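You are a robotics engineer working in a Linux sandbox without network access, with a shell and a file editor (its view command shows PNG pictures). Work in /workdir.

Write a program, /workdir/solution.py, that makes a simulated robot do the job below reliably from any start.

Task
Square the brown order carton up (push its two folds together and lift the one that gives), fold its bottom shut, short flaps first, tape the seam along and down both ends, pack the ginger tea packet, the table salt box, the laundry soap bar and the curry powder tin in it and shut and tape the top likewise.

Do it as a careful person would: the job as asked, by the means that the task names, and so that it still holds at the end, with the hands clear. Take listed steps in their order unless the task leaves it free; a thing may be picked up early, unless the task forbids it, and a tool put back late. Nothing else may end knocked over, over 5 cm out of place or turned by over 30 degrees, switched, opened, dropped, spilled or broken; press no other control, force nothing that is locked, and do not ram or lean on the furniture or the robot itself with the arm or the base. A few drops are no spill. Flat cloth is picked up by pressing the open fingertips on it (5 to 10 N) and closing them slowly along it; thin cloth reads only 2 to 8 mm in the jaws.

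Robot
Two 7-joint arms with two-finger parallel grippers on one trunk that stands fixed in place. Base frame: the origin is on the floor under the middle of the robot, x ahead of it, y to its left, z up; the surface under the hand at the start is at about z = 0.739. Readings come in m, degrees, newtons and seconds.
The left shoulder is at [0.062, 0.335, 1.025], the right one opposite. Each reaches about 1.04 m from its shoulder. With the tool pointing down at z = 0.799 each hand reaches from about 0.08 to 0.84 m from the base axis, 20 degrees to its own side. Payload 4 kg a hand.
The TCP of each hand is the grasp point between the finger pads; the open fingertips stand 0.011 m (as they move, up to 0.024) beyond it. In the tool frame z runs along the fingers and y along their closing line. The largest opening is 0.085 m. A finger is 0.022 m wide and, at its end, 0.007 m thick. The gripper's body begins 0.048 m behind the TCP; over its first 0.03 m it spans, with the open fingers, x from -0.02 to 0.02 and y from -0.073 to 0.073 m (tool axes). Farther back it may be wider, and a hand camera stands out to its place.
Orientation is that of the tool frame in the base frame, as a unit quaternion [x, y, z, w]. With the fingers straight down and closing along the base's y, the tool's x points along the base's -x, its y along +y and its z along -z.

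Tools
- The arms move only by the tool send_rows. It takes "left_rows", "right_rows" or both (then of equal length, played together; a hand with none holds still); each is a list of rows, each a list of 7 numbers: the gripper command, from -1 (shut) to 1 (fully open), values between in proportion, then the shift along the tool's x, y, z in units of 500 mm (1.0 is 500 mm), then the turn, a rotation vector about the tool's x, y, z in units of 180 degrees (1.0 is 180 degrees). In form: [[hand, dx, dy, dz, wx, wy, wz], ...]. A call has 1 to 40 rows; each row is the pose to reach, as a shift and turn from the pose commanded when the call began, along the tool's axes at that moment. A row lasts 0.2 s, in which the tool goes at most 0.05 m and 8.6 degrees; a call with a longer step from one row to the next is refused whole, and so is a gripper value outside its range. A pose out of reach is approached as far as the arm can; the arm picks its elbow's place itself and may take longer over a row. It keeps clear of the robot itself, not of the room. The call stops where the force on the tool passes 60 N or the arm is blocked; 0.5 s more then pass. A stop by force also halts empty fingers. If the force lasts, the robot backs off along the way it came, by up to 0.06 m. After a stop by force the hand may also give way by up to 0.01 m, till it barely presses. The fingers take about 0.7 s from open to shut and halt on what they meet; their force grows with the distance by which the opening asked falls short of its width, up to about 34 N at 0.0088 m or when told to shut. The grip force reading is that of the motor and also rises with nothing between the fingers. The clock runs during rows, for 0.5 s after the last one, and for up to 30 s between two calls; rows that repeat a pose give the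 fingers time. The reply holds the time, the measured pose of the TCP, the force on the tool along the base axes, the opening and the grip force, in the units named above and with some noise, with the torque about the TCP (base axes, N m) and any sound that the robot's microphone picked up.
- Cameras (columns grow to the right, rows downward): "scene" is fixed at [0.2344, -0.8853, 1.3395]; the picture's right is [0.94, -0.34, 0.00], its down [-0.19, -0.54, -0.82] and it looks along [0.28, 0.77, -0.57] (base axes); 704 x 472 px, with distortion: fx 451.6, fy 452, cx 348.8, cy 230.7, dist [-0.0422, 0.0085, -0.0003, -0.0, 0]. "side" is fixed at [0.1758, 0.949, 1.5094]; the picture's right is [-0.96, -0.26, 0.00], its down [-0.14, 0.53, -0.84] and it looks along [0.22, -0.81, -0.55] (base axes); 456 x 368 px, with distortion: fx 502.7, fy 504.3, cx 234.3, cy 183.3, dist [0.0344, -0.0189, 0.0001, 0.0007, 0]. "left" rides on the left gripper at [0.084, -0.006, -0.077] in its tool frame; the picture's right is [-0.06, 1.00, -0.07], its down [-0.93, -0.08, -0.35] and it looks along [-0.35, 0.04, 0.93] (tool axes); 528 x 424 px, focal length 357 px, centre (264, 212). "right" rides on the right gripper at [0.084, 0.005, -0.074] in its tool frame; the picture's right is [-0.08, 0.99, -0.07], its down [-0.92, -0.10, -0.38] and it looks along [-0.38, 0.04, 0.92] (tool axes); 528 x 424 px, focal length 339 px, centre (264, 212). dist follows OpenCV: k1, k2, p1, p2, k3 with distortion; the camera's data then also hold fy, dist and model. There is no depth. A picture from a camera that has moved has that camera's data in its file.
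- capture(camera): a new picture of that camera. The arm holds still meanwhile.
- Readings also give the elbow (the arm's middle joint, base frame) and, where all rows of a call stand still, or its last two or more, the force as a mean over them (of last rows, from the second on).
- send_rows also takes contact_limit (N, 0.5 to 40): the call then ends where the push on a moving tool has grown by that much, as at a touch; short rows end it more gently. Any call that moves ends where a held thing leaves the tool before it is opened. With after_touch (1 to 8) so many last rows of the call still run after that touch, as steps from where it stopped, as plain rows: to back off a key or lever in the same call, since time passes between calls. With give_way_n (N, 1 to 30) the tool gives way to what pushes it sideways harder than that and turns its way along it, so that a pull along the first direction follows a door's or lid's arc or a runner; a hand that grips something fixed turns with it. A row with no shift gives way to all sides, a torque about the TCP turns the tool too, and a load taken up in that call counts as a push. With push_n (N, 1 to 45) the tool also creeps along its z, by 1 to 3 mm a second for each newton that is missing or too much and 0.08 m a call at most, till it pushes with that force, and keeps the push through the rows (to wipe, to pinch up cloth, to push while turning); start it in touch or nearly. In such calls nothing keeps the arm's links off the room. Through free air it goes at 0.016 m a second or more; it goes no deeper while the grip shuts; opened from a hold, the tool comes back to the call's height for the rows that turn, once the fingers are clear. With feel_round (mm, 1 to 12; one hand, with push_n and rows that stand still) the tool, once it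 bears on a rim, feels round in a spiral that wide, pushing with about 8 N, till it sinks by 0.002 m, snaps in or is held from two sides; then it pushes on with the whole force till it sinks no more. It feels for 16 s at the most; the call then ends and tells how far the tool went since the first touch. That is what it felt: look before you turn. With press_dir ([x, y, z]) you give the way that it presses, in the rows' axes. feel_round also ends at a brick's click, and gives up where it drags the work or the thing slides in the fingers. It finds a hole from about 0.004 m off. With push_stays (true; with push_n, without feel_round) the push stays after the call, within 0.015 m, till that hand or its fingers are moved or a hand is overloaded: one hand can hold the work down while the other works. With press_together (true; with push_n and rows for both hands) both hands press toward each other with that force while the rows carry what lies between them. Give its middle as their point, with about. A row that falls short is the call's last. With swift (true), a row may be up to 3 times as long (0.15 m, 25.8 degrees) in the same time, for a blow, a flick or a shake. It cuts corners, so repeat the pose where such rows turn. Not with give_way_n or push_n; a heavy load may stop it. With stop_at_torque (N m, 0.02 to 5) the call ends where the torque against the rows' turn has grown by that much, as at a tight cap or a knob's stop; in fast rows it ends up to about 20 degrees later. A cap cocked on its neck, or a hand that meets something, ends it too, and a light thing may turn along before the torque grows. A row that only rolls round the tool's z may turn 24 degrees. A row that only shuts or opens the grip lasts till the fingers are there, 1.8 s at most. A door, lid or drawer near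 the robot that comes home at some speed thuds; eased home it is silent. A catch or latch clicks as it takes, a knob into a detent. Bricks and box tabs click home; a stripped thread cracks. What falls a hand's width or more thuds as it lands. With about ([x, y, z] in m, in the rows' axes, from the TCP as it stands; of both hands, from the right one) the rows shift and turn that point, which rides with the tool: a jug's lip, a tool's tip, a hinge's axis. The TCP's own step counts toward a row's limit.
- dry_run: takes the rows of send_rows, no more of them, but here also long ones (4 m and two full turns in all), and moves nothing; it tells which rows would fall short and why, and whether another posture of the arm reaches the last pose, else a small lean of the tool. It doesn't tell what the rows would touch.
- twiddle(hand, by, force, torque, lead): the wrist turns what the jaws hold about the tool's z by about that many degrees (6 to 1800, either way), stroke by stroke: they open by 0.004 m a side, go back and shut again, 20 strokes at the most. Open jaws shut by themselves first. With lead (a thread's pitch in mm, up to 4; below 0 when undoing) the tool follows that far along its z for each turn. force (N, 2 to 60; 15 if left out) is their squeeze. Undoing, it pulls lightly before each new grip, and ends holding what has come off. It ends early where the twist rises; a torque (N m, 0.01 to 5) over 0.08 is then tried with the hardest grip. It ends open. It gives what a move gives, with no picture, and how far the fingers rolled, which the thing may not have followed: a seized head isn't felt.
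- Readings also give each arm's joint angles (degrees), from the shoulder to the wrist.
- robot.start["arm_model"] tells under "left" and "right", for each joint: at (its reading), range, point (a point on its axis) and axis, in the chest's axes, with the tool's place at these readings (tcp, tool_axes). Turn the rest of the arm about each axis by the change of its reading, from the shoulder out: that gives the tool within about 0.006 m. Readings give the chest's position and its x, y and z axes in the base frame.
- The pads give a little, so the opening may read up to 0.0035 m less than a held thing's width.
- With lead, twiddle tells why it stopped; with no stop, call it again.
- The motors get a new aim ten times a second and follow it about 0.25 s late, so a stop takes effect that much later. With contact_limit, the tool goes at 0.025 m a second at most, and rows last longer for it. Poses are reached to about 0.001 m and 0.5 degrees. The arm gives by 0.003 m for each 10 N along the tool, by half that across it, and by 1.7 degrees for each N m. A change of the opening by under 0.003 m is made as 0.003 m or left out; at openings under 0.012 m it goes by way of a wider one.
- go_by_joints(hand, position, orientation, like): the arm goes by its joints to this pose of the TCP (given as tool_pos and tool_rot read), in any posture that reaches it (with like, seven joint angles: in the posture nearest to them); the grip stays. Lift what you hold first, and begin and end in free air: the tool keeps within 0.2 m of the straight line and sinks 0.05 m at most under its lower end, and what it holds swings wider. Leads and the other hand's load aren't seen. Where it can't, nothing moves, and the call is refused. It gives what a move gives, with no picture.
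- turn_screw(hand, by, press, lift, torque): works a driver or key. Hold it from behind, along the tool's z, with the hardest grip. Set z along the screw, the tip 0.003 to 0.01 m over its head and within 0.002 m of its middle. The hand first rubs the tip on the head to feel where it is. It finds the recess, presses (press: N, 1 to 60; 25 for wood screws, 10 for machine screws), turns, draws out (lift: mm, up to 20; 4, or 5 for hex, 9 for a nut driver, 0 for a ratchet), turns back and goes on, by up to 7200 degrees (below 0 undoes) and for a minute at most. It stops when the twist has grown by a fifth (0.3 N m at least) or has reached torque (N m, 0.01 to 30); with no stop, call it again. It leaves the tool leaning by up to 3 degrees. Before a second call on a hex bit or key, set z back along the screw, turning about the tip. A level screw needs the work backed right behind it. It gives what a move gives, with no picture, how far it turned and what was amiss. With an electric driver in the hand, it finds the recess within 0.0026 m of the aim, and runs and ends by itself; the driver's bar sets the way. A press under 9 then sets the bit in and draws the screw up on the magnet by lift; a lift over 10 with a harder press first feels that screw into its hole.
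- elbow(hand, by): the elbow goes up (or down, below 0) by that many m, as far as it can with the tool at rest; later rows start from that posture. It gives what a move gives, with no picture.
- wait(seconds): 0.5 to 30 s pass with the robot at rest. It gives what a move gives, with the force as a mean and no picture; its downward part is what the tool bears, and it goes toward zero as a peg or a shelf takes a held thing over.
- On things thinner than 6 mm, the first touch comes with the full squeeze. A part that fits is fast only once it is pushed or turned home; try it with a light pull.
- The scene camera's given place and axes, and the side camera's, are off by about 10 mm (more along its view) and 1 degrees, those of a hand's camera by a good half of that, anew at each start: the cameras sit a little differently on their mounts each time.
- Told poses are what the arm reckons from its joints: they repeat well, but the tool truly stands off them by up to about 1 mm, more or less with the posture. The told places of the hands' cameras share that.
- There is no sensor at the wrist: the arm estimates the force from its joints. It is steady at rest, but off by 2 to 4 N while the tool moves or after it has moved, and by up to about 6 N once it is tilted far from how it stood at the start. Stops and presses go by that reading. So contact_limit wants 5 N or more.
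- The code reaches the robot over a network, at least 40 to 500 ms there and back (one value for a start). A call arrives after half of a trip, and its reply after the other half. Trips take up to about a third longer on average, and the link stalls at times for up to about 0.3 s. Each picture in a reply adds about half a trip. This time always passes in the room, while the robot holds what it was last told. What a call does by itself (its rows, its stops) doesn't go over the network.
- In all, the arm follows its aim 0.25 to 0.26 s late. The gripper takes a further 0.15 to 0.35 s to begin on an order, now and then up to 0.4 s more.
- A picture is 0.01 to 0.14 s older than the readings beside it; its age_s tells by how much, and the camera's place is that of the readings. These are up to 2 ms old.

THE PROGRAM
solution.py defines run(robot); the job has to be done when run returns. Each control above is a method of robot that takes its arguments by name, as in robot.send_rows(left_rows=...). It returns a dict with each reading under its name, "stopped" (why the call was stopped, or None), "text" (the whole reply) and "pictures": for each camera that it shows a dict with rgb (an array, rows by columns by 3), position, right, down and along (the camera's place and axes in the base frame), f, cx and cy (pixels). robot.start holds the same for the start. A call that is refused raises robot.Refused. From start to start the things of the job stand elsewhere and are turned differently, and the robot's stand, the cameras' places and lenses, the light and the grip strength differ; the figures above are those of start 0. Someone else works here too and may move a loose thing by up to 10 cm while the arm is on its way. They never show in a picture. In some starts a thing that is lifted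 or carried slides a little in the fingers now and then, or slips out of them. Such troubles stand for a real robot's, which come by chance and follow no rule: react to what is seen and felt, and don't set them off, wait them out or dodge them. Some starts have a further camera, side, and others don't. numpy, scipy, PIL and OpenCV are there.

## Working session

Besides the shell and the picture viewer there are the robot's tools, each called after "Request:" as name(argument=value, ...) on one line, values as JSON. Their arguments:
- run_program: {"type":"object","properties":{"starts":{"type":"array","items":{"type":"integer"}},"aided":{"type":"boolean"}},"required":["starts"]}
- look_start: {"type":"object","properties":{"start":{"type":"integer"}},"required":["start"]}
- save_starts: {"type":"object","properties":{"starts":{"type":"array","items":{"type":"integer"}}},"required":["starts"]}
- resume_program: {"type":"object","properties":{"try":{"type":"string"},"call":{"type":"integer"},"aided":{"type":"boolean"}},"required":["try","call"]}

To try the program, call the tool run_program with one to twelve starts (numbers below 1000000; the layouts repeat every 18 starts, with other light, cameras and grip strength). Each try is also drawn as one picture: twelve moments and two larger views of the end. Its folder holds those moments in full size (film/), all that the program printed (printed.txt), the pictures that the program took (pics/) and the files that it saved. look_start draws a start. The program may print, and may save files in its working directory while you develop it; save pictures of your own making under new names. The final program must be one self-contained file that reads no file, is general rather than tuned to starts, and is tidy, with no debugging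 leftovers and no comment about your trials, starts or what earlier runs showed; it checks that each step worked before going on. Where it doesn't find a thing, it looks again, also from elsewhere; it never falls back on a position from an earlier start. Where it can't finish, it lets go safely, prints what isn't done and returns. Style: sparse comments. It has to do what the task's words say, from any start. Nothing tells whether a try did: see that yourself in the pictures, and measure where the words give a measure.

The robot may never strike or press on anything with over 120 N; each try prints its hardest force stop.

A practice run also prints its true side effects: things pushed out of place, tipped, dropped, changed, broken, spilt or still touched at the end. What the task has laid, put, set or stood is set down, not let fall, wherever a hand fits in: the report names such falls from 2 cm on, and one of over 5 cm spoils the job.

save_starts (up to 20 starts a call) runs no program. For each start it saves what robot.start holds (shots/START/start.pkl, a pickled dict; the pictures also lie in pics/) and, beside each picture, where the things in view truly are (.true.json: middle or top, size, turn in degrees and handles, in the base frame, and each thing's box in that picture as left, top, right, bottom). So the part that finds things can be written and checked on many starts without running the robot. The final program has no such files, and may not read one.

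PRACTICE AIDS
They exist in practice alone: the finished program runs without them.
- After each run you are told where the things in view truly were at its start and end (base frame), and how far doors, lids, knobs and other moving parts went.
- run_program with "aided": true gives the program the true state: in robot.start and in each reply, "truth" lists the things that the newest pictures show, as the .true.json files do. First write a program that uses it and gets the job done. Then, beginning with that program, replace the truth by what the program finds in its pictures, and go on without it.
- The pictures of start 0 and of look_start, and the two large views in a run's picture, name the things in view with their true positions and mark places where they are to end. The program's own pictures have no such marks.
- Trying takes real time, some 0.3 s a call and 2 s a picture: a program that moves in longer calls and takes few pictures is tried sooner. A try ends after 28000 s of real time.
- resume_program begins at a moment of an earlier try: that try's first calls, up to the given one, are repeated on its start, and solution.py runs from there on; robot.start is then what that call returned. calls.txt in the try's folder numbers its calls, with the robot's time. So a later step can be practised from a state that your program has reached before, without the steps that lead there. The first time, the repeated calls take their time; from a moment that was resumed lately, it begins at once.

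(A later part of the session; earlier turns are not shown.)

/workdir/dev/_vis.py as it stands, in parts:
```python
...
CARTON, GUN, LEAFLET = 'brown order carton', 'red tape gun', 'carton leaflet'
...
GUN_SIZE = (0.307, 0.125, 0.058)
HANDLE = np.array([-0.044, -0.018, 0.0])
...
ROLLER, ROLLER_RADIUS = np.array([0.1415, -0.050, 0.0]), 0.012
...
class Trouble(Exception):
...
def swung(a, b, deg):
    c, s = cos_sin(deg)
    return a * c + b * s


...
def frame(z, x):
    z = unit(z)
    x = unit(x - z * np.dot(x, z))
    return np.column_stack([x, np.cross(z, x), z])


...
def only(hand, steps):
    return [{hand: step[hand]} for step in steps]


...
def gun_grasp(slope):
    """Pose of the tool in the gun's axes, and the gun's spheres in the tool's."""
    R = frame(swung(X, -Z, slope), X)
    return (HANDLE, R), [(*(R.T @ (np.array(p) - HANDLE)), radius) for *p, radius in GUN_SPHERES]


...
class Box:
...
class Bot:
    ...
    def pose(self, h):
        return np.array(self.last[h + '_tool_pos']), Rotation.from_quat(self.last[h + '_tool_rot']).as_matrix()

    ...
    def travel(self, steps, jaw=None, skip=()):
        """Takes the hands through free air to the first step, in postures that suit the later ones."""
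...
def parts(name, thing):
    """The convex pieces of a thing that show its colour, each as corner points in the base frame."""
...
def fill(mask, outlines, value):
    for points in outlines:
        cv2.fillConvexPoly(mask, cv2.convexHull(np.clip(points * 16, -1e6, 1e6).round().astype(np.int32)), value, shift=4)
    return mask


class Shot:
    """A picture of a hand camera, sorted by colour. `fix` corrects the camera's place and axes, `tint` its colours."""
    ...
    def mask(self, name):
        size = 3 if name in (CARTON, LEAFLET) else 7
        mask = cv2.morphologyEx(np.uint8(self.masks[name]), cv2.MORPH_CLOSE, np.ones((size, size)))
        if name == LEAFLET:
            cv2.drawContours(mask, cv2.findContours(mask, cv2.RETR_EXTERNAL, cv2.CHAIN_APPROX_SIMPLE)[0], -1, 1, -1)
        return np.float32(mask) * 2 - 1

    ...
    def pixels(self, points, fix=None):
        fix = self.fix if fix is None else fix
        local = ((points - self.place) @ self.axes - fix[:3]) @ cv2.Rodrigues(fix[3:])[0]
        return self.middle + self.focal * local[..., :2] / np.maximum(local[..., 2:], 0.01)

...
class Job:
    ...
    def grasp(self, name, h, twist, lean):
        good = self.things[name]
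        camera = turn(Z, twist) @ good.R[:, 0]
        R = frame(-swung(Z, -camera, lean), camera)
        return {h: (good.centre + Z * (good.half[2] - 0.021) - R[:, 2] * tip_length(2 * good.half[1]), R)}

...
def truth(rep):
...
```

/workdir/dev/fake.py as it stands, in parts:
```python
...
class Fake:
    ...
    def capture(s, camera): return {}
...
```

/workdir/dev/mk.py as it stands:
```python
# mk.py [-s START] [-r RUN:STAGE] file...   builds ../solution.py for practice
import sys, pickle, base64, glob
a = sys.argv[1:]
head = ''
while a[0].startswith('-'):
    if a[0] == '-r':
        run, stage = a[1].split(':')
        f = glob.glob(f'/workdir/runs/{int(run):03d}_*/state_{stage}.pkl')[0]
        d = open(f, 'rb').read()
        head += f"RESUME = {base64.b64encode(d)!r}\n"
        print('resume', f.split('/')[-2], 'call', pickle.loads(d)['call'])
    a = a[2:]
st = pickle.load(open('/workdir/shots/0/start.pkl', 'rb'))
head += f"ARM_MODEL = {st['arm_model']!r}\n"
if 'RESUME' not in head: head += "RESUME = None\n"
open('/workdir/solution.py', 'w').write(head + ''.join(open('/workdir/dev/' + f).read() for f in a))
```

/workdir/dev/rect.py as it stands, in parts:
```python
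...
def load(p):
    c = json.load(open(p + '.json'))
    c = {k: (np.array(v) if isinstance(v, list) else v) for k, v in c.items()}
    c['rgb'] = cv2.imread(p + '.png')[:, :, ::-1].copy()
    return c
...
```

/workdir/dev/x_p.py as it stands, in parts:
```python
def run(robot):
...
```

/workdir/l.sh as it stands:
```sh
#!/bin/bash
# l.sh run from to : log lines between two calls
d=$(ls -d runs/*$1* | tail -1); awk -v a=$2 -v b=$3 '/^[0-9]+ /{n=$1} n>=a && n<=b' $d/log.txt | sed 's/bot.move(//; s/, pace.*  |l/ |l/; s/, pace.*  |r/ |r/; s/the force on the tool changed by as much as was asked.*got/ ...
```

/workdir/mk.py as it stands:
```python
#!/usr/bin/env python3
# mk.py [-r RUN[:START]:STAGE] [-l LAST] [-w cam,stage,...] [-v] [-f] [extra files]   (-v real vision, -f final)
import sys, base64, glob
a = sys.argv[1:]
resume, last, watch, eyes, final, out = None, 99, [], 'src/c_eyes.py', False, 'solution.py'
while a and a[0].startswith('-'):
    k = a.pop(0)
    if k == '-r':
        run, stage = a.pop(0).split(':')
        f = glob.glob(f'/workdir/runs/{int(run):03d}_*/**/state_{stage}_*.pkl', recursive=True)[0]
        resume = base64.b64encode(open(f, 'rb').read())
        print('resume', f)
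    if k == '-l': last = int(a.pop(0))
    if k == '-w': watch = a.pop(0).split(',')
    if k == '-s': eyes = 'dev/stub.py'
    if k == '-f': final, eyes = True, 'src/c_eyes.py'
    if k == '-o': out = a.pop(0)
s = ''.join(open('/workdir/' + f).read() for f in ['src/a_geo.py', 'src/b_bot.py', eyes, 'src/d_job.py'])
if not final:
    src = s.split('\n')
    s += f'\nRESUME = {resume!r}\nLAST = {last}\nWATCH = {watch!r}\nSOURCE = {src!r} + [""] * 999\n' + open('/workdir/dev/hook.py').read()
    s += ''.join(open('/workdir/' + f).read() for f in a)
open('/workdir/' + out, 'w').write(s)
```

```bash
cd /workdir && W=170 ./l.sh 052_start199 168 226 | grep -v '^ *@' | head -90
```

```text
168 466s pick:take |r F[-1 1 1] gap50 g0 d[-2 1 0] 
169 468s pick:bot.grip(**{h: squeeze}) |r F[-1 1 3] gap22 g29 d[-1 0 1] 
170 470s pick:raised(take, 0.07) |r F[1 0 -4] gap22 g29 
 !! way roll_tape 976 rS229q6=110@14/42
171 477s roll_tape:travel |r F[-2 2 0] gap22 g29 q[-12 59 -23 44 -57 107 -72] 
172 478s roll_tape:travel |r F[-1 1 -2] gap22 g29 q[-11 59 -23 43 -56 107 -72] 
173 480s roll_tape:only('right', near) |r F[-2 2 -1] gap22 g30 
174 482s roll_tape:lay([], up, seam) |r F[1 4 -2] gap22 g29 
175 483s roll_tape:lay([], up, seam) |r F[2 4 -1] gap22 g29 
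176 485s roll_tape:lay([], up, seam) |r F[3 5 -2] gap22 g29 d[2 0 0] 
177 486s roll_tape:lay([], up, seam) |r F[4 5 -1] gap22 g29 d[2 0 0] 
178 488s roll_tape:lay([], up, seam) |r F[5 5 -1] gap22 g29 
179 489s roll_tape:lay([], up, seam) |r F[5 4 -2] gap22 g29 d[2 0 0] 
180 491s roll_tape:lay([], up, seam) |r F[4 4 -3] gap22 g28 
181 492s roll_tape:lay([], up, seam) |r F[4 6 -2] gap22 g28 d[2 0 1] 
182 496s tape:[{'right': shifted(bot.ai |r F[-3 1 -5] gap22 g29 
183 499s tape:{'left': shifted(bot.aim[|l F[-1 0 -2] gap0 g23 
184 505s put:travel |r F[0 1 0] gap22 g28 q[-66 31 -16 111 -2 38 88] 
185 506s put:travel |r F[1 1 1] gap22 g29 q[-67 31 -17 111 -3 38 89] 
186 510s put:bot.attempt(raised(place, -0.001), |r F[-1 1 5] gap22 g29 d[0 0 2] 
187 512s put:bot.grip(**{h: opening}) |r F[0 2 3] gap50 g0 
188 514s put:raised(place, height), pa |r F[0 1 1] gap50 g0 
Setback: the tape does not stick
189 516s withdraw:bot.attempt({h: (p + (Z - R[:, 2]) |r F[0 2 2] gap50 g0 
190 520s withdraw:travel |r F[1 2 0] gap85 g0 q[-27 19 -16 52 3 88 1] 
191 527s withdraw:travel |l F[-2 0 -2] gap85 g0 q[-8 26 -52 47 24 97 -8] 
192 531s achieve:travel |l F[-1 -2 -1] gap85 g0 q[-29 46 -87 78 9 67 58] 
193 535s achieve:travel |r F[0 2 3] gap85 g0 q[-82 17 -35 106 -42 94 128] 
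194 536s achieve:travel |r F[1 2 4] gap85 g0 q[-82 17 -35 106 -42 93 128] 
 find 196 s79 s77 f70 f82  err [2.5 0.7 -1.6] dy0.2 corner 87.9 folds [91. 54. 0. 0.] | fbf:52 bbf:51 lbf:88 rbf:88 rw:89 [0.413, -0.083, 0.866] y-154.0 t90 moved [-4. 11
 best fold_long_flaps motion [(62, ('left', 25, -1))] 
197 542s fold_long_flaps:travel |l F[-1 -2 0] gap0 g15 q[-21 14 -71 108 8 43 12] 
198 543s fold_long_flaps:near) |l F[-1 -2 -2] gap0 g16 
199 551s fold_long_flaps:folding |l F[-3 0 17] gap0 g19 d[1 -4 14] 
200 553s fold_long_flaps:{'right': shifted(bot.aim |r F[0 3 2] gap85 g0 
 best fold_long_flaps motion [(53, ('right', 45, 1))] 
201 560s fold_long_flaps:travel |r F[0 1 2] gap0 g23 q[-22 45 -8 59 -28 107 -50] 
202 561s fold_long_flaps:near) |r F[0 1 2] gap0 g23 
203 569s fold_long_flaps:folding |r F[-2 0 33] gap0 g19 d[-1 2 14] 
204 577s fold_long_flaps:[{'left': shifted(bot.aim |l F[0 0 2] gap0 g16 
205 580s fold_long_flaps:[{'left': shifted(bot.aim |l F[-3 3 20] gap0 g19 d[-1 -1 13] 
206 583s fold_long_flaps:{'right': shifted(bot.aim |r F[-1 2 0] gap0 g24 
207 588s tape:travel |r F[1 1 1] gap85 g0 q[-29 14 -42 71 -16 94 75] 
 find 208 s70 f72  err [-1.9 0. -1.6] dy-0.4 corner 91.0 folds [90. 90. 0. 0.] | rbf:90 fbf:90 bbf:87 rw:90 lbf:90 btf:6 [0.416, -0.09, 0.866] y-154.0 t90 moved [2. -6.] 
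209 593s tape:travel |r F[0 1 1] gap85 g0 q[-74 22 -16 86 -17 85 114] 
 find 210 s80 f99 red tape g at [0.368 -0.591 0.768] y34 moved [3. 1.] 0
211 597s pick:travel |r F[1 0 2] gap50 g0 q[-62 29 -11 110 -7 42 92] 
 confirm 212 red tape g f64/2
213 602s pick:take |r F[1 1 2] gap50 g0 
214 604s pick:bot.grip(**{h: squeeze}) |r F[0 1 3] gap22 g29 
215 606s pick:raised(take, 0.07) |r F[1 1 -3] gap22 g29 
 !! way roll_tape 967 rS230q6=110@14/42
216 613s roll_tape:travel |r F[-3 3 -1] gap22 g29 q[-9 58 -18 44 -61 109 -71] 
217 616s roll_tape:only('right', near) |r F[-2 1 -1] gap22 g29 
218 617s roll_tape:lay([], up, seam) |r F[1 2 -2] gap22 g29 
219 619s roll_tape:lay([], up, seam) |r F[2 3 -2] gap22 g29 
220 620s roll_tape:lay([], up, seam) |r F[2 3 -3] gap22 g29 
221 622s roll_tape:lay([], up, seam) |r F[2 4 -2] gap22 g28 d[1 0 0] 
222 623s roll_tape:lay([], up, seam) |r F[2 5 -1] gap22 g29 d[2 0 0] 
223 625s roll_tape:lay([], up, seam) |r F[3 6 -1] gap22 g29 d[2 1 0] 
224 626s roll_tape:lay([], up, seam) |r F[3 6 -1] gap22 g28 d[2 1 0] 
225 628s roll_tape:lay([], up, seam) |r F[4 4 -2] gap22 g29 d[2 1 0] 
226 631s tape:[{'right': shifted(bot.ai |r F[-3 1 -4] gap22 g29 
```

```bash
cd /workdir && python3 - <<'E'
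s=open('mk.py').read()
s=s.replace("f'/workdir/runs/{int(run):03d}_*/**/state_{stage}_*.pkl'","f'/workdir/runs/{int(run.split(\"_\")[0]):03d}_*{(run.split(\"_\") + [\"\"])[1]}/**/state_{stage}_*.pkl'".replace('\\"',"\""))
open('mk.py','w').write(s)
E
cat > dev/x_g.py <<'E'

def roll_tape(self, phases, seam, grasp):
    bot = self.bot
    def snap():
        r = bot.robot.capture(camera='right')
        T = {**truth(bot.robot.capture(camera='scene')), **truth(r)}
        p, R = bot.pose('right')
        g = T[GUN]
        G = R @ grasp[1].T
        c, h = (G.T @ (np.array(v) - p) + grasp[0] for v in (g['centre'], g['handle']))
        print('  GUN', (c * 1000).round(1), (h * 1000).round(1), 'droop', round(math.degrees(math.atan2(h[2] - c[2], c[0] - h[0])), 1), 'M', G.T @ bot.last['right_moment'])
        pickle.dump((p, R, c, h, r['pictures']['right'], self.eyes.fix, self.eyes.tint), open(f'gun_{bot.robot.calls}.pkl', 'wb'))
    snap(); snap()
    bot.travel(only('right', sum(phases, [])), skip=(GUN,))
    snap(); snap()
    raise Trouble('probe')
Job.roll_tape = roll_tape
TRIES = 2
E
./mk.py -r 52_199:6 -l 6 dev/x_g.py; python3 -c "
import json,glob
t=json.load(open(glob.glob('shots/*/pics/*scene.true.json')[0]))
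t=t['things'] if isinstance(t,dict) else t
print([a for a in t if 'gun' in a['name']])"
```

```text
resume /workdir/runs/052_start199/state_6_143.pkl
[]
```

Request:
resume_program(try="052_start199", call=143, aided=true)

```text
start 199: the program ran to its end; ended at 483 s after 38 calls; force stops 0; side effects: none; picture: runs/054_start199/film.png
truly, at the start (base frame, m): brown order carton middle [0.392, -0.12, 0.741], turned -107.0 degrees; ginger tea packet middle [0.412, 0.117, 0.757], turned 32.0 degrees; brown order carton inside top [0.35, -0.107, 0.818], turned -107.0 degrees; table salt box middle [0.573, 0.209, 0.759], turned 16.0 degrees; laundry soap bar middle [0.558, 0.103, 0.756], turned -152.0 degrees; curry powder tin middle [0.43, 0.287, 0.76], turned 84.0 degrees; brown order carton front top flap middle [0.477, -0.145, 0.741], turned to 0.0 degrees (shut 90.0, open 0.0); brown order carton left top flap middle [0.482, -0.115, 0.747], turned to 0.0 degrees (shut 90.0, open 0.0); brown order carton back top flap middle [0.434, -0.289, 0.75], turned to 0.0 degrees (shut 90.0, open 0.0); carton leaflet middle [0.731, -0.244, 0.872], turned -85.0 degrees; brown order carton left wall middle [0.401, -0.091, 0.747], turned to 2.0 degrees (shut 90.0, open 0.0); brown order carton right top flap middle [0.421, -0.316, 0.743], turned to -0.0 degrees (shut 90.0, open 0.0); brown order carton back wall middle [0.349, -0.263, 0.75], turned to 178.0 degrees (shut 90.0, open 0.0); brown order carton right wall middle [0.34, -0.292, 0.743], turned to 2.0 degrees (shut 90.0, open 0.0); brown order carton left bottom flap middle [0.32, -0.066, 0.747], turned to 0.0 degrees (shut 90.0, open 0.0); brown order carton front bottom flap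 middle [0.307, -0.094, 0.741], turned to 0.0 degrees (shut 90.0, open 0.0)
truly, at the end (base frame, m): brown order carton middle [0.417, -0.086, 0.866], turned -155.0 degrees; ginger tea packet middle [0.33, 0.191, 0.757], turned 0.0 degrees; brown order carton inside top [0.449, -0.155, 0.91], turned -155.0 degrees; table salt box middle [0.573, 0.209, 0.759], turned 16.0 degrees; laundry soap bar middle [0.56, 0.34, 0.756], turned -135.0 degrees; curry powder tin middle [0.43, 0.287, 0.76], turned 84.0 degrees; brown order carton front bottom flap middle [0.429, -0.113, 0.94], turned to 52.0 degrees (shut 90.0, open 0.0); red tape gun middle [0.366, -0.592, 0.768], turned 34.0 degrees; brown order carton right bottom flap middle [0.387, -0.185, 0.914], turned to 87.7 degrees (shut 90.0, open 0.0); brown order carton back bottom flap middle [0.468, -0.199, 0.94], turned to 51.0 degrees (shut 90.0, open 0.0); brown order carton left bottom flap middle [0.51, -0.126, 0.914], turned to 87.8 degrees (shut 90.0, open 0.0); brown order carton right wall middle [0.352, -0.201, 0.866], turned to 89.0 degrees (shut 90.0, open 0.0); brown order carton back wall middle [0.48, -0.225, 0.866], turned to 91.0 degrees (shut 90.0, open 0.0); brown order carton left wall middle [0.545, -0.11, 0.866], turned to 89.0 degrees (shut 90.0, open 0.0); brown order carton front top flap middle [0.417, -0.087, 0.777], turned to 2.0 degrees (shut 90.0, open 0.0); brown order carton right top flap middle [0.352, -0.201, 0.781], turned to -0.0 degrees (shut 90.0, open 0.0)
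truly, parts that move: brown order carton front top flap turns from 90 (shut) to 0 (open) degrees: 0 at the start, -4.2 to 2 on the way, 2 at the end; brown order carton left top flap turns from 90 (shut) to 0 (open) degrees: 0 at the start, 0 to 0 on the way, -0 at the end; brown order carton back top flap turns from 90 (shut) to 0 (open) degrees: 0 at the start, -0.3 to 4.8 on the way, 4.6 at the end; brown order carton left wall turns from 90 (shut) to 0 (open) degrees: 2 at the start, 2 to 134.5 on the way, 89 at the end; brown order carton right top flap turns from 90 (shut) to 0 (open) degrees: -0 at the start, -0 to -0 on the way, -0 at the end; brown order carton back wall turns from 90 (shut) to 0 (open) degrees: 178 at the start, 45.5 to 178 on the way, 91 at the end; brown order carton right wall turns from 90 (shut) to 0 (open) degrees: 2 at the start, 2 to 134.5 on the way, 89 at the end; brown order carton left bottom flap turns from 90 (shut) to 0 (open) degrees: 0 at the start, -0.2 to 94.4 on the way, 87.8 at the end
reached 6 shut and tape the bottom setbacks 0
```

```bash
cd /workdir && grep -A12 'GUN\|FAILED' runs/054_start199/log.txt | cut -c1-200 | head -30; python3 - <<'E'
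import pickle,glob
for f in sorted(glob.glob('/workdir/runs/054_start199/shot_*.pkl')):
    c,T,p=pickle.load(open(f,'rb')); print(f[-7:],c,T.get('red tape gun'))
E
```

```text
FAILED 93, in run
    job.achieve(action, done)
    ~~~~~~~~~~~^^^^^^^^^^^^^^
  File "solution.py", line 850, in achieve
    action()
    ~~~~~~^^
  File "solution.py", line 1119, in seal
    self.tape()
    ~~~~~~~~~^^
  File "solution.py", line 1230, in tape
    self.roll_tape(self.taping(carton.top(), seam, grasp), seam, grasp)
    ~~~~~~~~~~~~~~^^^^^^^^^^^^^^^^^^^^^^^^^^^^^^^^^^^^^^^^^^^^^^^^^^^^^
  File "solution.py", line 1603, in roll_tape
164.pkl right None
167.pkl right None
169.pkl right {'name': 'red tape gun', 'centre': [0.365, -0.593, 0.768], 'size': [0.307, 0.125, 0.058], 'yaw': 34.0, 'tilt': 0, 'foot_top_z': [0.739, 0.797], 'handles': [[0.297, -0.659, 0.768]]}
173.pkl right {'name': 'red tape gun', 'centre': [0.369, -0.589, 0.823], 'size': [0.307, 0.125, 0.058], 'yaw': 34.0, 'tilt': 22, 'foot_top_z': [0.737, 0.908], 'handles': [[0.307, -0.652, 0.859]]}
```

```bash
cd /workdir && sed -i "s/g\['handle'\]/g['handles'][0]/" dev/x_g.py && ./mk.py -r 52_199:6 -l 6 dev/x_g.py && python3 - <<'E'
import pickle,cv2
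c,T,p=pickle.load(open('/workdir/runs/054_start199/shot_173.pkl','rb'))
c,T,q=pickle.load(open('/workdir/runs/054_start199/shot_169.pkl','rb'))
import numpy as np
cv2.imwrite('/workdir/v/a.png',np.hstack([q['rgb'],p['rgb']])[...,::-1])
E
for r in 052_start201 051_start198 ; do grep -h 'pick:bot.grip\|pick:raised' runs/$r/log.txt | cut -c1-100; done
```

```text
resume /workdir/runs/052_start199/state_6_143.pkl
66 121s pick:bot.grip(**{h: squeeze})   |l F[-2  0  1] gap49 g9  
77 144s pick:bot.grip(**{h: squeeze})   |l F[0 0 2] gap52 g10  
88 166s pick:bot.grip(**{h: squeeze})   |l F[0 1 1] gap50 g17  
216 541s pick:bot.grip(**{h: squeeze})   |r F[-1  0  2] gap22 g36 d[0 0 2]  
311 843s pick:bot.grip(**{h: squeeze})   |l F[-2  0  2] gap49 g10  
349 936s pick:bot.grip(**{h: squeeze})   |l F[0 1 3] gap50 g10  
365 981s pick:bot.grip(**{h: squeeze})   |l F[-1  0  2] gap46 g18  
382 1026s pick:bot.grip(**{h: squeeze})   |l F[-1  1  1] gap52 g10  
399 1070s pick:bot.grip(**{h: squeeze})   |l F[0 0 4] gap50 g21  
442 1182s pick:bot.grip(**{h: squeeze})   |r F[0 0 2] gap22 g36  
167 419s pick:bot.grip(**{h: squeeze})   |r F[-1 -1  3] gap22 g31 d[ 0 -1  1]  
254 700s pick:bot.grip(**{h: squeeze})   |l F[0 0 0] gap52 g11  
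272 748s pick:bot.grip(**{h: squeeze})   |l F[ 0 -1 -1] gap46 g18  
290 793s pick:bot.grip(**{h: squeeze})   |l F[-1  0  1] gap50 g16  
309 840s pick:bot.grip(**{h: squeeze})   |r F[ 0 -1  1] gap50 g10  
353 951s pick:bot.grip(**{h: squeeze})   |r F[ 0 -1  0] gap22 g30  
407 1083s pick:bot.grip(**{h: squeeze})   |r F[-2 -1  2] gap22 g31 d[0 0 2]  
```

View /workdir/v/a.png

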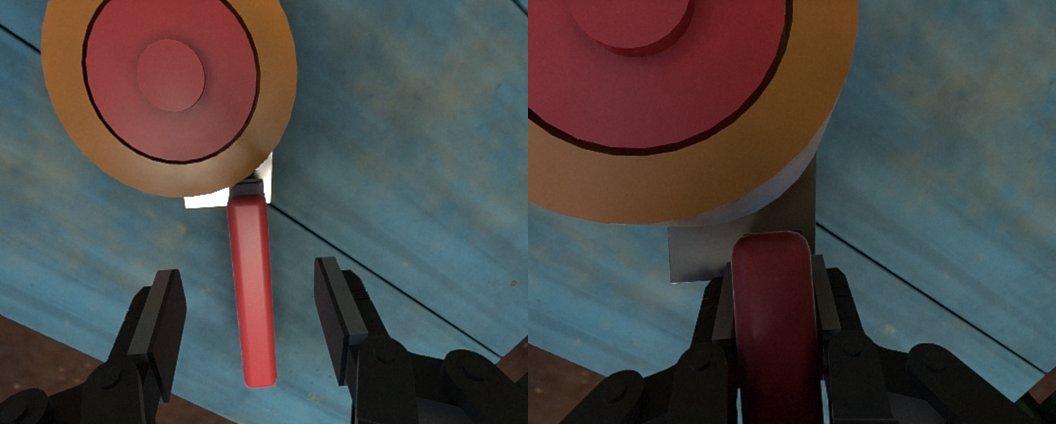

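Request:
resume_program(try="052_start199", call=143, aided=true)

```text
start 199: the program ran to its end; ended at 496 s after 42 calls; force stops 0; side effects: none; picture: runs/055_start199/film.png
truly, at the start (base frame, m): brown order carton middle [0.392, -0.12, 0.741], turned -107.0 degrees; ginger tea packet middle [0.412, 0.117, 0.757], turned 32.0 degrees; brown order carton inside top [0.35, -0.107, 0.818], turned -107.0 degrees; table salt box middle [0.573, 0.209, 0.759], turned 16.0 degrees; laundry soap bar middle [0.558, 0.103, 0.756], turned -152.0 degrees; curry powder tin middle [0.43, 0.287, 0.76], turned 84.0 degrees; brown order carton front top flap middle [0.477, -0.145, 0.741], turned to 0.0 degrees (shut 90.0, open 0.0); brown order carton left top flap middle [0.482, -0.115, 0.747], turned to 0.0 degrees (shut 90.0, open 0.0); brown order carton back top flap middle [0.434, -0.289, 0.75], turned to 0.0 degrees (shut 90.0, open 0.0); carton leaflet middle [0.731, -0.244, 0.872], turned -85.0 degrees; brown order carton left wall middle [0.401, -0.091, 0.747], turned to 2.0 degrees (shut 90.0, open 0.0); brown order carton right top flap middle [0.421, -0.316, 0.743], turned to -0.0 degrees (shut 90.0, open 0.0); brown order carton back wall middle [0.349, -0.263, 0.75], turned to 178.0 degrees (shut 90.0, open 0.0); brown order carton right wall middle [0.34, -0.292, 0.743], turned to 2.0 degrees (shut 90.0, open 0.0); brown order carton left bottom flap middle [0.32, -0.066, 0.747], turned to 0.0 degrees (shut 90.0, open 0.0); brown order carton front bottom flap middle [0.307, -0.094, 0.741], turned to 0.0 degrees (shut 90.0, open 0.0)
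truly, at the end (base frame, m): brown order carton middle [0.3, -0.163, 0.866], turned -121.0 degrees; ginger tea packet middle [0.33, 0.191, 0.757], turned 0.0 degrees; brown order carton inside top [0.366, -0.202, 0.91], turned -121.0 degrees; table salt box middle [0.573, 0.209, 0.759], turned 16.0 degrees; laundry soap bar middle [0.56, 0.34, 0.756], turned -135.0 degrees; curry powder tin middle [0.43, 0.287, 0.76], turned 84.0 degrees; brown order carton back bottom flap middle [0.407, -0.227, 0.941], turned to 50.5 degrees (shut 90.0, open 0.0)
truly, parts that move: brown order carton front top flap turns from 90 (shut) to 0 (open) degrees: 0 at the start, -4.3 to 0.5 on the way, 0.3 at the end; brown order carton left top flap turns from 90 (shut) to 0 (open) degrees: 0 at the start, 0 to 0 on the way, -0 at the end; brown order carton back top flap turns from 90 (shut) to 0 (open) degrees: 0 at the start, 0 to 5.3 on the way, 0.7 at the end; brown order carton left wall turns from 90 (shut) to 0 (open) degrees: 2 at the start, 2 to 89.3 on the way, 89.3 at the end; brown order carton right top flap turns from 90 (shut) to 0 (open) degrees: -0 at the start, -0 to -0 on the way, -0 at the end; brown order carton back wall turns from 90 (shut) to 0 (open) degrees: 178 at the start, 90.7 to 178 on the way, 90.7 at the end; brown order carton right wall turns from 90 (shut) to 0 (open) degrees: 2 at the start, 2 to 89.3 on the way, 89.3 at the end; brown order carton left bottom flap turns from 90 (shut) to 0 (open) degrees: 0 at the start, -0.2 to 94.6 on the way, 87.6 at the end
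reached 6 shut and tape the bottom setbacks 1
```

```bash
cd /workdir && grep -A1 'GUN\|FAILED' runs/055_start199/log.txt | cut -c1-200 | head -30
```

```text
  GUN [  3.1  -0.4 -11.3] [-85.7 -17.9  16.6] droop 17.4 M [ 0.026  0.237 -0.229]
175 shot rbf:90 fbf:90 bbf:88 rw:89 lbf:90 ftf:-4 btf:5 [0.42, -0.095, 0.865] y-154.0 t90
  GUN [  3.1  -0.4 -11.3] [-85.7 -17.9  16.6] droop 17.4 M [ 0.026  0.237 -0.229]
   !! way roll_tape 984 rS229q6=110@14/42
--
  GUN [  3.6  -1.5 -11.7] [-84.5 -18.7  17.3] droop 18.2 M [ 0.534 -0.618 -0.303]
180 shot rbf:90 fbf:90 bbf:88 rw:89 lbf:90 ftf:-4 btf:5 [0.42, -0.095, 0.865] y-154.0 t90
  GUN [  4.6  -1.6 -11.7] [-84.4 -18.3  16.3] droop 17.5 M [ 0.534 -0.618 -0.303]
181 480s tape:bot.move([{'right': shifted(bot.ai   |r F[-3  1 -1] gap22 g29 d[ -2   0 -62]  
--
FAILED bot.travel({h: pose for h, pose in poses.items() if not within(pose, self.bot.aim[h], 0.01)}, WIDE)
    ~~~~~~~~~~~~~~~^^^^^^^^^^^^^^^^^^^^^^^^^^^^^^^^^^^^^^^^^^^^^^^^^^^^^^^^^^^^^^^^^^^^^^^^^^^^^^^^^^^^^^^^^
```

```bash
cd /workdir && W=260 ./l.sh 055_start199 176 190 | head -30
```

```text
176 475s roll_tape:travel |r F[-2 2 -2] gap22 g28 q[-12 59 -24 43 -56 107 -72] 
178 shot rbf:90 fbf:90 bbf:88 rw:89 lbf:90 ftf:-4 btf:5 [0.42, -0.095, 0.865] y-154.0 t90
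 GUN [3.6 -1.5 -11.7] [-84.5 -18.7 17.3] droop 18.2 M [0.534 -0.618 -0.303]
180 shot rbf:90 fbf:90 bbf:88 rw:89 lbf:90 ftf:-4 btf:5 [0.42, -0.095, 0.865] y-154.0 t90
 GUN [4.6 -1.6 -11.7] [-84.4 -18.3 16.3] droop 17.5 M [0.534 -0.618 -0.303]
181 480s tape:[{'right': shifted(bot.ai |r F[-3 1 -1] gap22 g29 d[-2 0 -62] 
Setback: the right hand fell short
182 482s withdraw:bot.attempt({h: (p + (Z - R[:, 2]) |l F[-1 0 -1] gap0 g24 
183 489s withdraw:travel |l F[-1 0 -1] gap85 g0 q[-9 27 -52 47 25 97 -9] 
 !! way park 371 rS222q6=109@0/16
184 496s withdraw:travel |r F[1 1 2] gap85 g0 q[-28 19 -18 52 4 89 0] thud
FAILED bot.travel({h: pose for h, pose in poses.items() if not within(pose, self.bot.aim[h], 0.01)}, WIDE)
 ~~~~~~~~~~~~~~~^^^^^^^^^^^^^^^^^^^^^^^^^^^^^^^^^^^^^^^^^^^^^^^^^^^^^^^^^^^^^^^^^^^^^^^^^^^^^^^^^^^^^^^^^
 File "solution.py", line 435, in travel
 if self.attempt(way, pace=0.048, deg=8.4, jaw=jaw) or self.joints(h)[5] < 0:
 ~~~~~~~~~~~~^^^^^^^^^^^^^^^^^^^^^^^^^^^^^^^^^^^
 File "solution.py", line 1539, in attempt
 return _attempt(self, steps, **k)
 File "solution.py", line 386, in attempt
 why = self.send(fine[:40], **options)
 File "solution.py", line 368, in send
 raise Trouble(f'the {h} hand lost what it held')
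<run_path>.Trouble: the right hand lost what it held

185 shot bbf:50 [0.3, -0.163, 0.866] y-121.0 t90
```

```bash
cd /workdir && for r in 052_start201 051_start198 052_start199; do echo $r; awk '/lay\(/{match($0,/lay\([^|]*/); k=substr($0,RSTART+4,12); if(k!=o){printf "\n  %s:", k; o=k}} /^ *@/{printf " %s/%s%s",$2,$3,$4} /snap/{printf " SNAP"}' runs/$r/log.txt; echo; done; cat dev/fake.py | head -70; cat fk.sh
```

```text
052_start201

  [], up, seam: -8/3 -5/5R -4/5R -2/6R
  over, start,: 0/5R
  [], along, -: 1/6R 2/7RR 2/6R 2/6R 2/7R 2/6R 2/6RR 3/6R
  corner, down: 2/6R 3/6R 4/6R SNAP
  [], up, seam: -8/2 -5/5R -4/6R -3/6R
  over, start,: 0/5RR
  [], along, -: 1/7R 1/7R 1/6R 1/6RR 1/6R 2/6R 2/6R 2/6R
  corner, down: 2/6RR 2/6R 3/6R SNAP
051_start198

  [], up, seam: -8/4 -5/6R -4/5R -3/6R
  over, start,: 0/8R -1/6R
  [], along, -: -1/6R 0/6RR 0/6R 1/6R 1/7R 1/6R 1/6RR 2/6R
  corner, down: 3/6R 3/6R 3/6R SNAP
  [], up, seam: -8/3 -5/5 -3/6R -2/5R -1/6R
  over, start,: 0/9 1/10 3/11 5/13 6/14 8/16 9/17 10/18 12/19 13/21 SNAP
  [], up, seam: -8/2 -5/4 -3/6R -2/6R -1/6R
  over, start,: 0/8R -1/6R
  [], along, -: -1/6R -1/6R 0/6R 0/6RR 1/6R 1/7R 1/6R 2/6RR
  corner, down: 1/5R 3/7R SNAP 3/6RR SNAP
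052_start199

  [], up, seam: -8/2 -5/5 -3/6 -2/7 0/6 1/7 3/7 4/7 -8/3 -5/4 -3/5 -1/6 1/7 2/7 4/8 5/9 -8/2 -5/5 -3/6 -2/6R -2/6R -2/6R
  over, start,: 0/6RR
  [], along, -: 1/6R 1/6R 1/6R 2/6RR 3/6R 4/6R 4/5R 5/5R
  corner, down: 1/-5R 4/-6R 7/-7R SNAP
  [], up, seam: -8/1 -5/3 -2/4 0/6 2/6 3/7 5/7 6/8 -8/1 -5/3 -2/5 0/6 1/6 3/6 4/7 6/7
# offline kinematic stand-in: python3 dev/fake.py START...
import sys, pickle, os, numpy as np, json, glob, itertools, subprocess
sys.path.insert(0, '/workdir/dev')
from lay import things
from scipy.spatial.transform import Rotation
S = globals()
subprocess.run(['/workdir/mk.py','-o',f'dev/_sol{sys.argv[1]}.py'])
exec(compile(open(f'/workdir/dev/_sol{sys.argv[1]}.py').read(), 'solution.py', 'exec')); os.remove(f'/workdir/dev/_sol{sys.argv[1]}.py')
class Fake:
    class Refused(Exception): pass
    def __init__(s, n):
        s.start = pickle.load(open(f'/workdir/shots/{n}/start.pkl', 'rb'))
        s.T = things(n)
        c = np.array(s.T[CARTON]['centre'])
        e = c[0] - 0.126 - max(0.02, c[0] - 0.53)
        s.top = np.float32([[e, c[1] - 0.72], [e + 0.7, c[1] - 0.72], [e + 0.7, c[1] + 0.57], [e, c[1] + 0.57]])
        f = f'/workdir/keep/first_{n % 18}.pkl'
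        if os.path.exists(f):
            T, s.top = pickle.load(open(f, 'rb'))
            dz = c[2] - T[CARTON]['centre'][2]
            for k in (GUN, LEAFLET):
                if k in T: s.T[k] = {**T[k], 'centre': np.add(T[k]['centre'], Z * dz)}
        s.T.setdefault(GUN, dict(name=GUN, centre=(c + [0.03, -0.43, 0.027]).tolist(), yaw=10, size=GUN_SIZE))
        s.T.setdefault(LEAFLET, dict(name=LEAFLET, centre=(c + [0.35, -0.07, 0.13]).tolist(), yaw=-90, size=[0.42, 0.193, 0.265]))
        s.r = dict(s.start); s.r['stopped'] = None; s.r['heard'] = ''
        s.arm = {h: Arm(h, s.start) for h in HANDS}
    def capture(s, camera): return {}
    def send_rows(s, **k):
        r = s.r = dict(s.r)
        for h in HANDS:
            if h + '_rows' in k:
                p, R = np.array(r[h + '_tool_pos']), Rotation.from_quat(r[h + '_tool_rot']).as_matrix()
                P = [(p, R)] + [(p + R @ np.array(w[1:4]) * 0.5, R @ Rotation.from_rotvec(np.array(w[4:]) * np.pi).as_matrix()) for w in k[h + '_rows']]
                cost, q, _ = s.arm[h].plan(P, np.array(r[h + '_joint angles']))
                if cost > 400: print('   !! strain', h, round(cost), q[0].round(), q[-1].round())
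                r[h + '_tool_pos'], r[h + '_tool_rot'], r[h + '_joint angles'] = P[-1][0], Rotation.from_matrix(P[-1][1]).as_quat(), q[-1]
                r[h + '_finger_gap'] = (k[h + '_rows'][-1][0] + 1) * 0.0425
                n = len(P)
        r['t'] += 0.2 * n + 0.6
        r['heard'] = 'snap' * (sys._getframe(6).f_code.co_name == 'roll_tape')
        return r
def require(*a): pass
Bot.holds = lambda *a: True
Job.feel = lambda *a: 0.0
Eyes.confirm = lambda *a: 0
def ffind(self, name, hands=HANDS):
    for h in hands: self.view(h, self.things[name].centre, VIEW_DISTANCE.get(name, 0.25), (35, 45) if name == LEAFLET else (25, 35) if len(hands) == 2 else (0, 12, 25, 40))
    return self.things[name]
Eyes.find = ffind
def fsurvey(self):
    F = self.bot.robot.robot; T = F.T
    t = T[CARTON]; u = -turn(Z, t['yaw'])[:, 0]
    self.bot.table = t['foot_top_z'][0]; self.eyes.top = F.top
    self.things[CARTON] = Carton(np.array(t['centre']) - u * 0.0765 + [0, 0, 0.004], frame(np.cross(u, Z), u), 2)
    for n in (GUN, *GOODS): self.things[n] = Box(T[n]['centre'], turn(Z, T[n]['yaw']), T[n]['size'])
    t = T[LEAFLET]; b = turn(Z, t['yaw'])[:, 1]; b = b * np.sign(b[0])
    self.things[LEAFLET] = Box(np.array(t['centre']) - b * 0.02, frame(swung(Z, b, 29.5), b), (0.002, 0.42, 0.303))
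    for h in HANDS: self.eyes.park(h)
    self.choose_station()
Job.survey = fsurvey
os.makedirs('/tmp/fk' + sys.argv[1], exist_ok=True); os.chdir('/tmp/fk' + sys.argv[1])
for n in sys.argv[1:]:
    print('########', n); BOT.clear()
    run(Fake(int(n))); print(open('log.txt').read())
#!/bin/bash
export OMP_NUM_THREADS=1 OPENBLAS_NUM_THREADS=1
a=("$@"); n=$(( (${#a[@]}+1)/2 ))
python3 dev/fake.py ${a[@]:0:n} > /tmp/f1.txt 2>&1 &
: > /tmp/f2.txt; [ ${#a[@]} -gt 1 ] && python3 dev/fake.py ${a[@]:n} > /tmp/f2.txt 2>&1; wait
cat /tmp/f1.txt /tmp/f2.txt > /tmp/f.txt; python3 dev/sumfake.py < /tmp/f.txt
```

```bash
cd /workdir && cat dev/ed.py && cat > /tmp/t1.py <<'E'
import pickle,glob,time
exec(''.join(open(f'/workdir/src/{f}.py').read() for f in ('a_geo','b_bot','c_eyes')))
np.set_printoptions(precision=1,suppress=True)
from scipy.optimize import minimize
ims=[]
for f in sorted(glob.glob('/workdir/runs/055_start199/gun_*.pkl')):
    p,R,c,h,pic,fix,tint=pickle.load(open(f,'rb'))
    shot=Shot(pic,fix['right'],tint['right']); red=shot.mask(GUN)
    def gun(x):
        G=R@frame(swung(X,-Z,x[0]),X).T
        return Box(p-G@(HANDLE+[x[1]/1000,0,x[2]/1000]),G,GUN_SIZE)
    def miss(x): return -(fill(np.zeros_like(red),map(shot.pixels,parts(GUN,gun(x))),1)*red).sum()
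    t=time.time()
    x2=min(itertools.product(range(30,106,2),range(-20,11,2),[0]),key=miss)
    x=np.array(x2,float)
    for step in (2,2,1,1,0.5): x=min((x+np.array(d)*step for d in itertools.product(range(-2,3),repeat=3)),key=miss)
    G0=R@gun_grasp(80)[0][1].T
    def rep(x): g=gun(x); return [(G0.T@(g.centre+g.R@v-p)+HANDLE)*1000 for v in (np.zeros(3),np.array([-.0933,-.017,0]),ROLLER)]
    print(x2,*rep(x2),'\n',x,*rep(x),'true',c*1000,h*1000,round(time.time()-t,1))
    im=pic['rgb'].copy(); im[red>0]//=2
    for q in parts(GUN,gun(x)): cv2.polylines(im,[cv2.convexHull(shot.pixels(q).astype(np.int32))],True,(255,255,0))
    ims.append(im)
cv2.imwrite('/workdir/v/a.png',np.hstack(ims[::2])[...,::-1])
E
python3 /tmp/t1.py
```

```text
def sub(f, a, b, n=1):
    f = {'a': 'src/a_geo.py', 'b': 'src/b_bot.py', 'c': 'src/c_eyes.py', 'd': 'src/d_job.py', 'h': 'dev/hook.py'}.get(f, f)
    s = open('/workdir/' + f).read()
    assert s.count(a) == 1 or (n == 0 and s.count(a)), (f, s.count(a), a)
    open('/workdir/' + f, 'w').write(s.replace(a, b))
(62, -6, 0) [  3.6   0.  -15.5] [-85.2 -17.   13.4] [138.1 -50.  -59.2] 
 [60.5 -5.  -3.5] [  3.4   0.  -13.1] [-84.6 -17.   18.1] [136.7 -50.  -60.3] true [  3.1  -0.4 -11.3] [-85.7 -17.9  16.6] 0.3
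(62, -6, 0) [  3.6   0.  -15.5] [-85.2 -17.   13.4] [138.1 -50.  -59.2] 
 [60.  -4.5 -4. ] [  2.9   0.  -12.8] [-84.7 -17.   19.1] [135.9 -50.  -61.2] true [  3.1  -0.4 -11.3] [-85.7 -17.9  16.6] 0.3
(62, -6, 0) [  3.6  -0.  -15.5] [-85.2 -17.   13.4] [138.1 -50.  -59.2] 
 [61.  -5.5 -4. ] [  4.1  -0.  -12.3] [-84.1 -17.   18. ] [137.9 -50.  -58.4] true [  3.6  -1.5 -11.7] [-84.5 -18.7  17.3] 0.3
(60, -6, 0) [  3.    0.  -17.1] [-84.7 -17.   14.8] [136.  -50.  -65.5] 
 [59.5 -6.  -1.5] [  3.4   0.  -16.1] [-84.  -17.   16.6] [135.9 -50.  -65.7] true [  4.6  -1.6 -11.7] [-84.4 -18.3  16.3] 0.3
```

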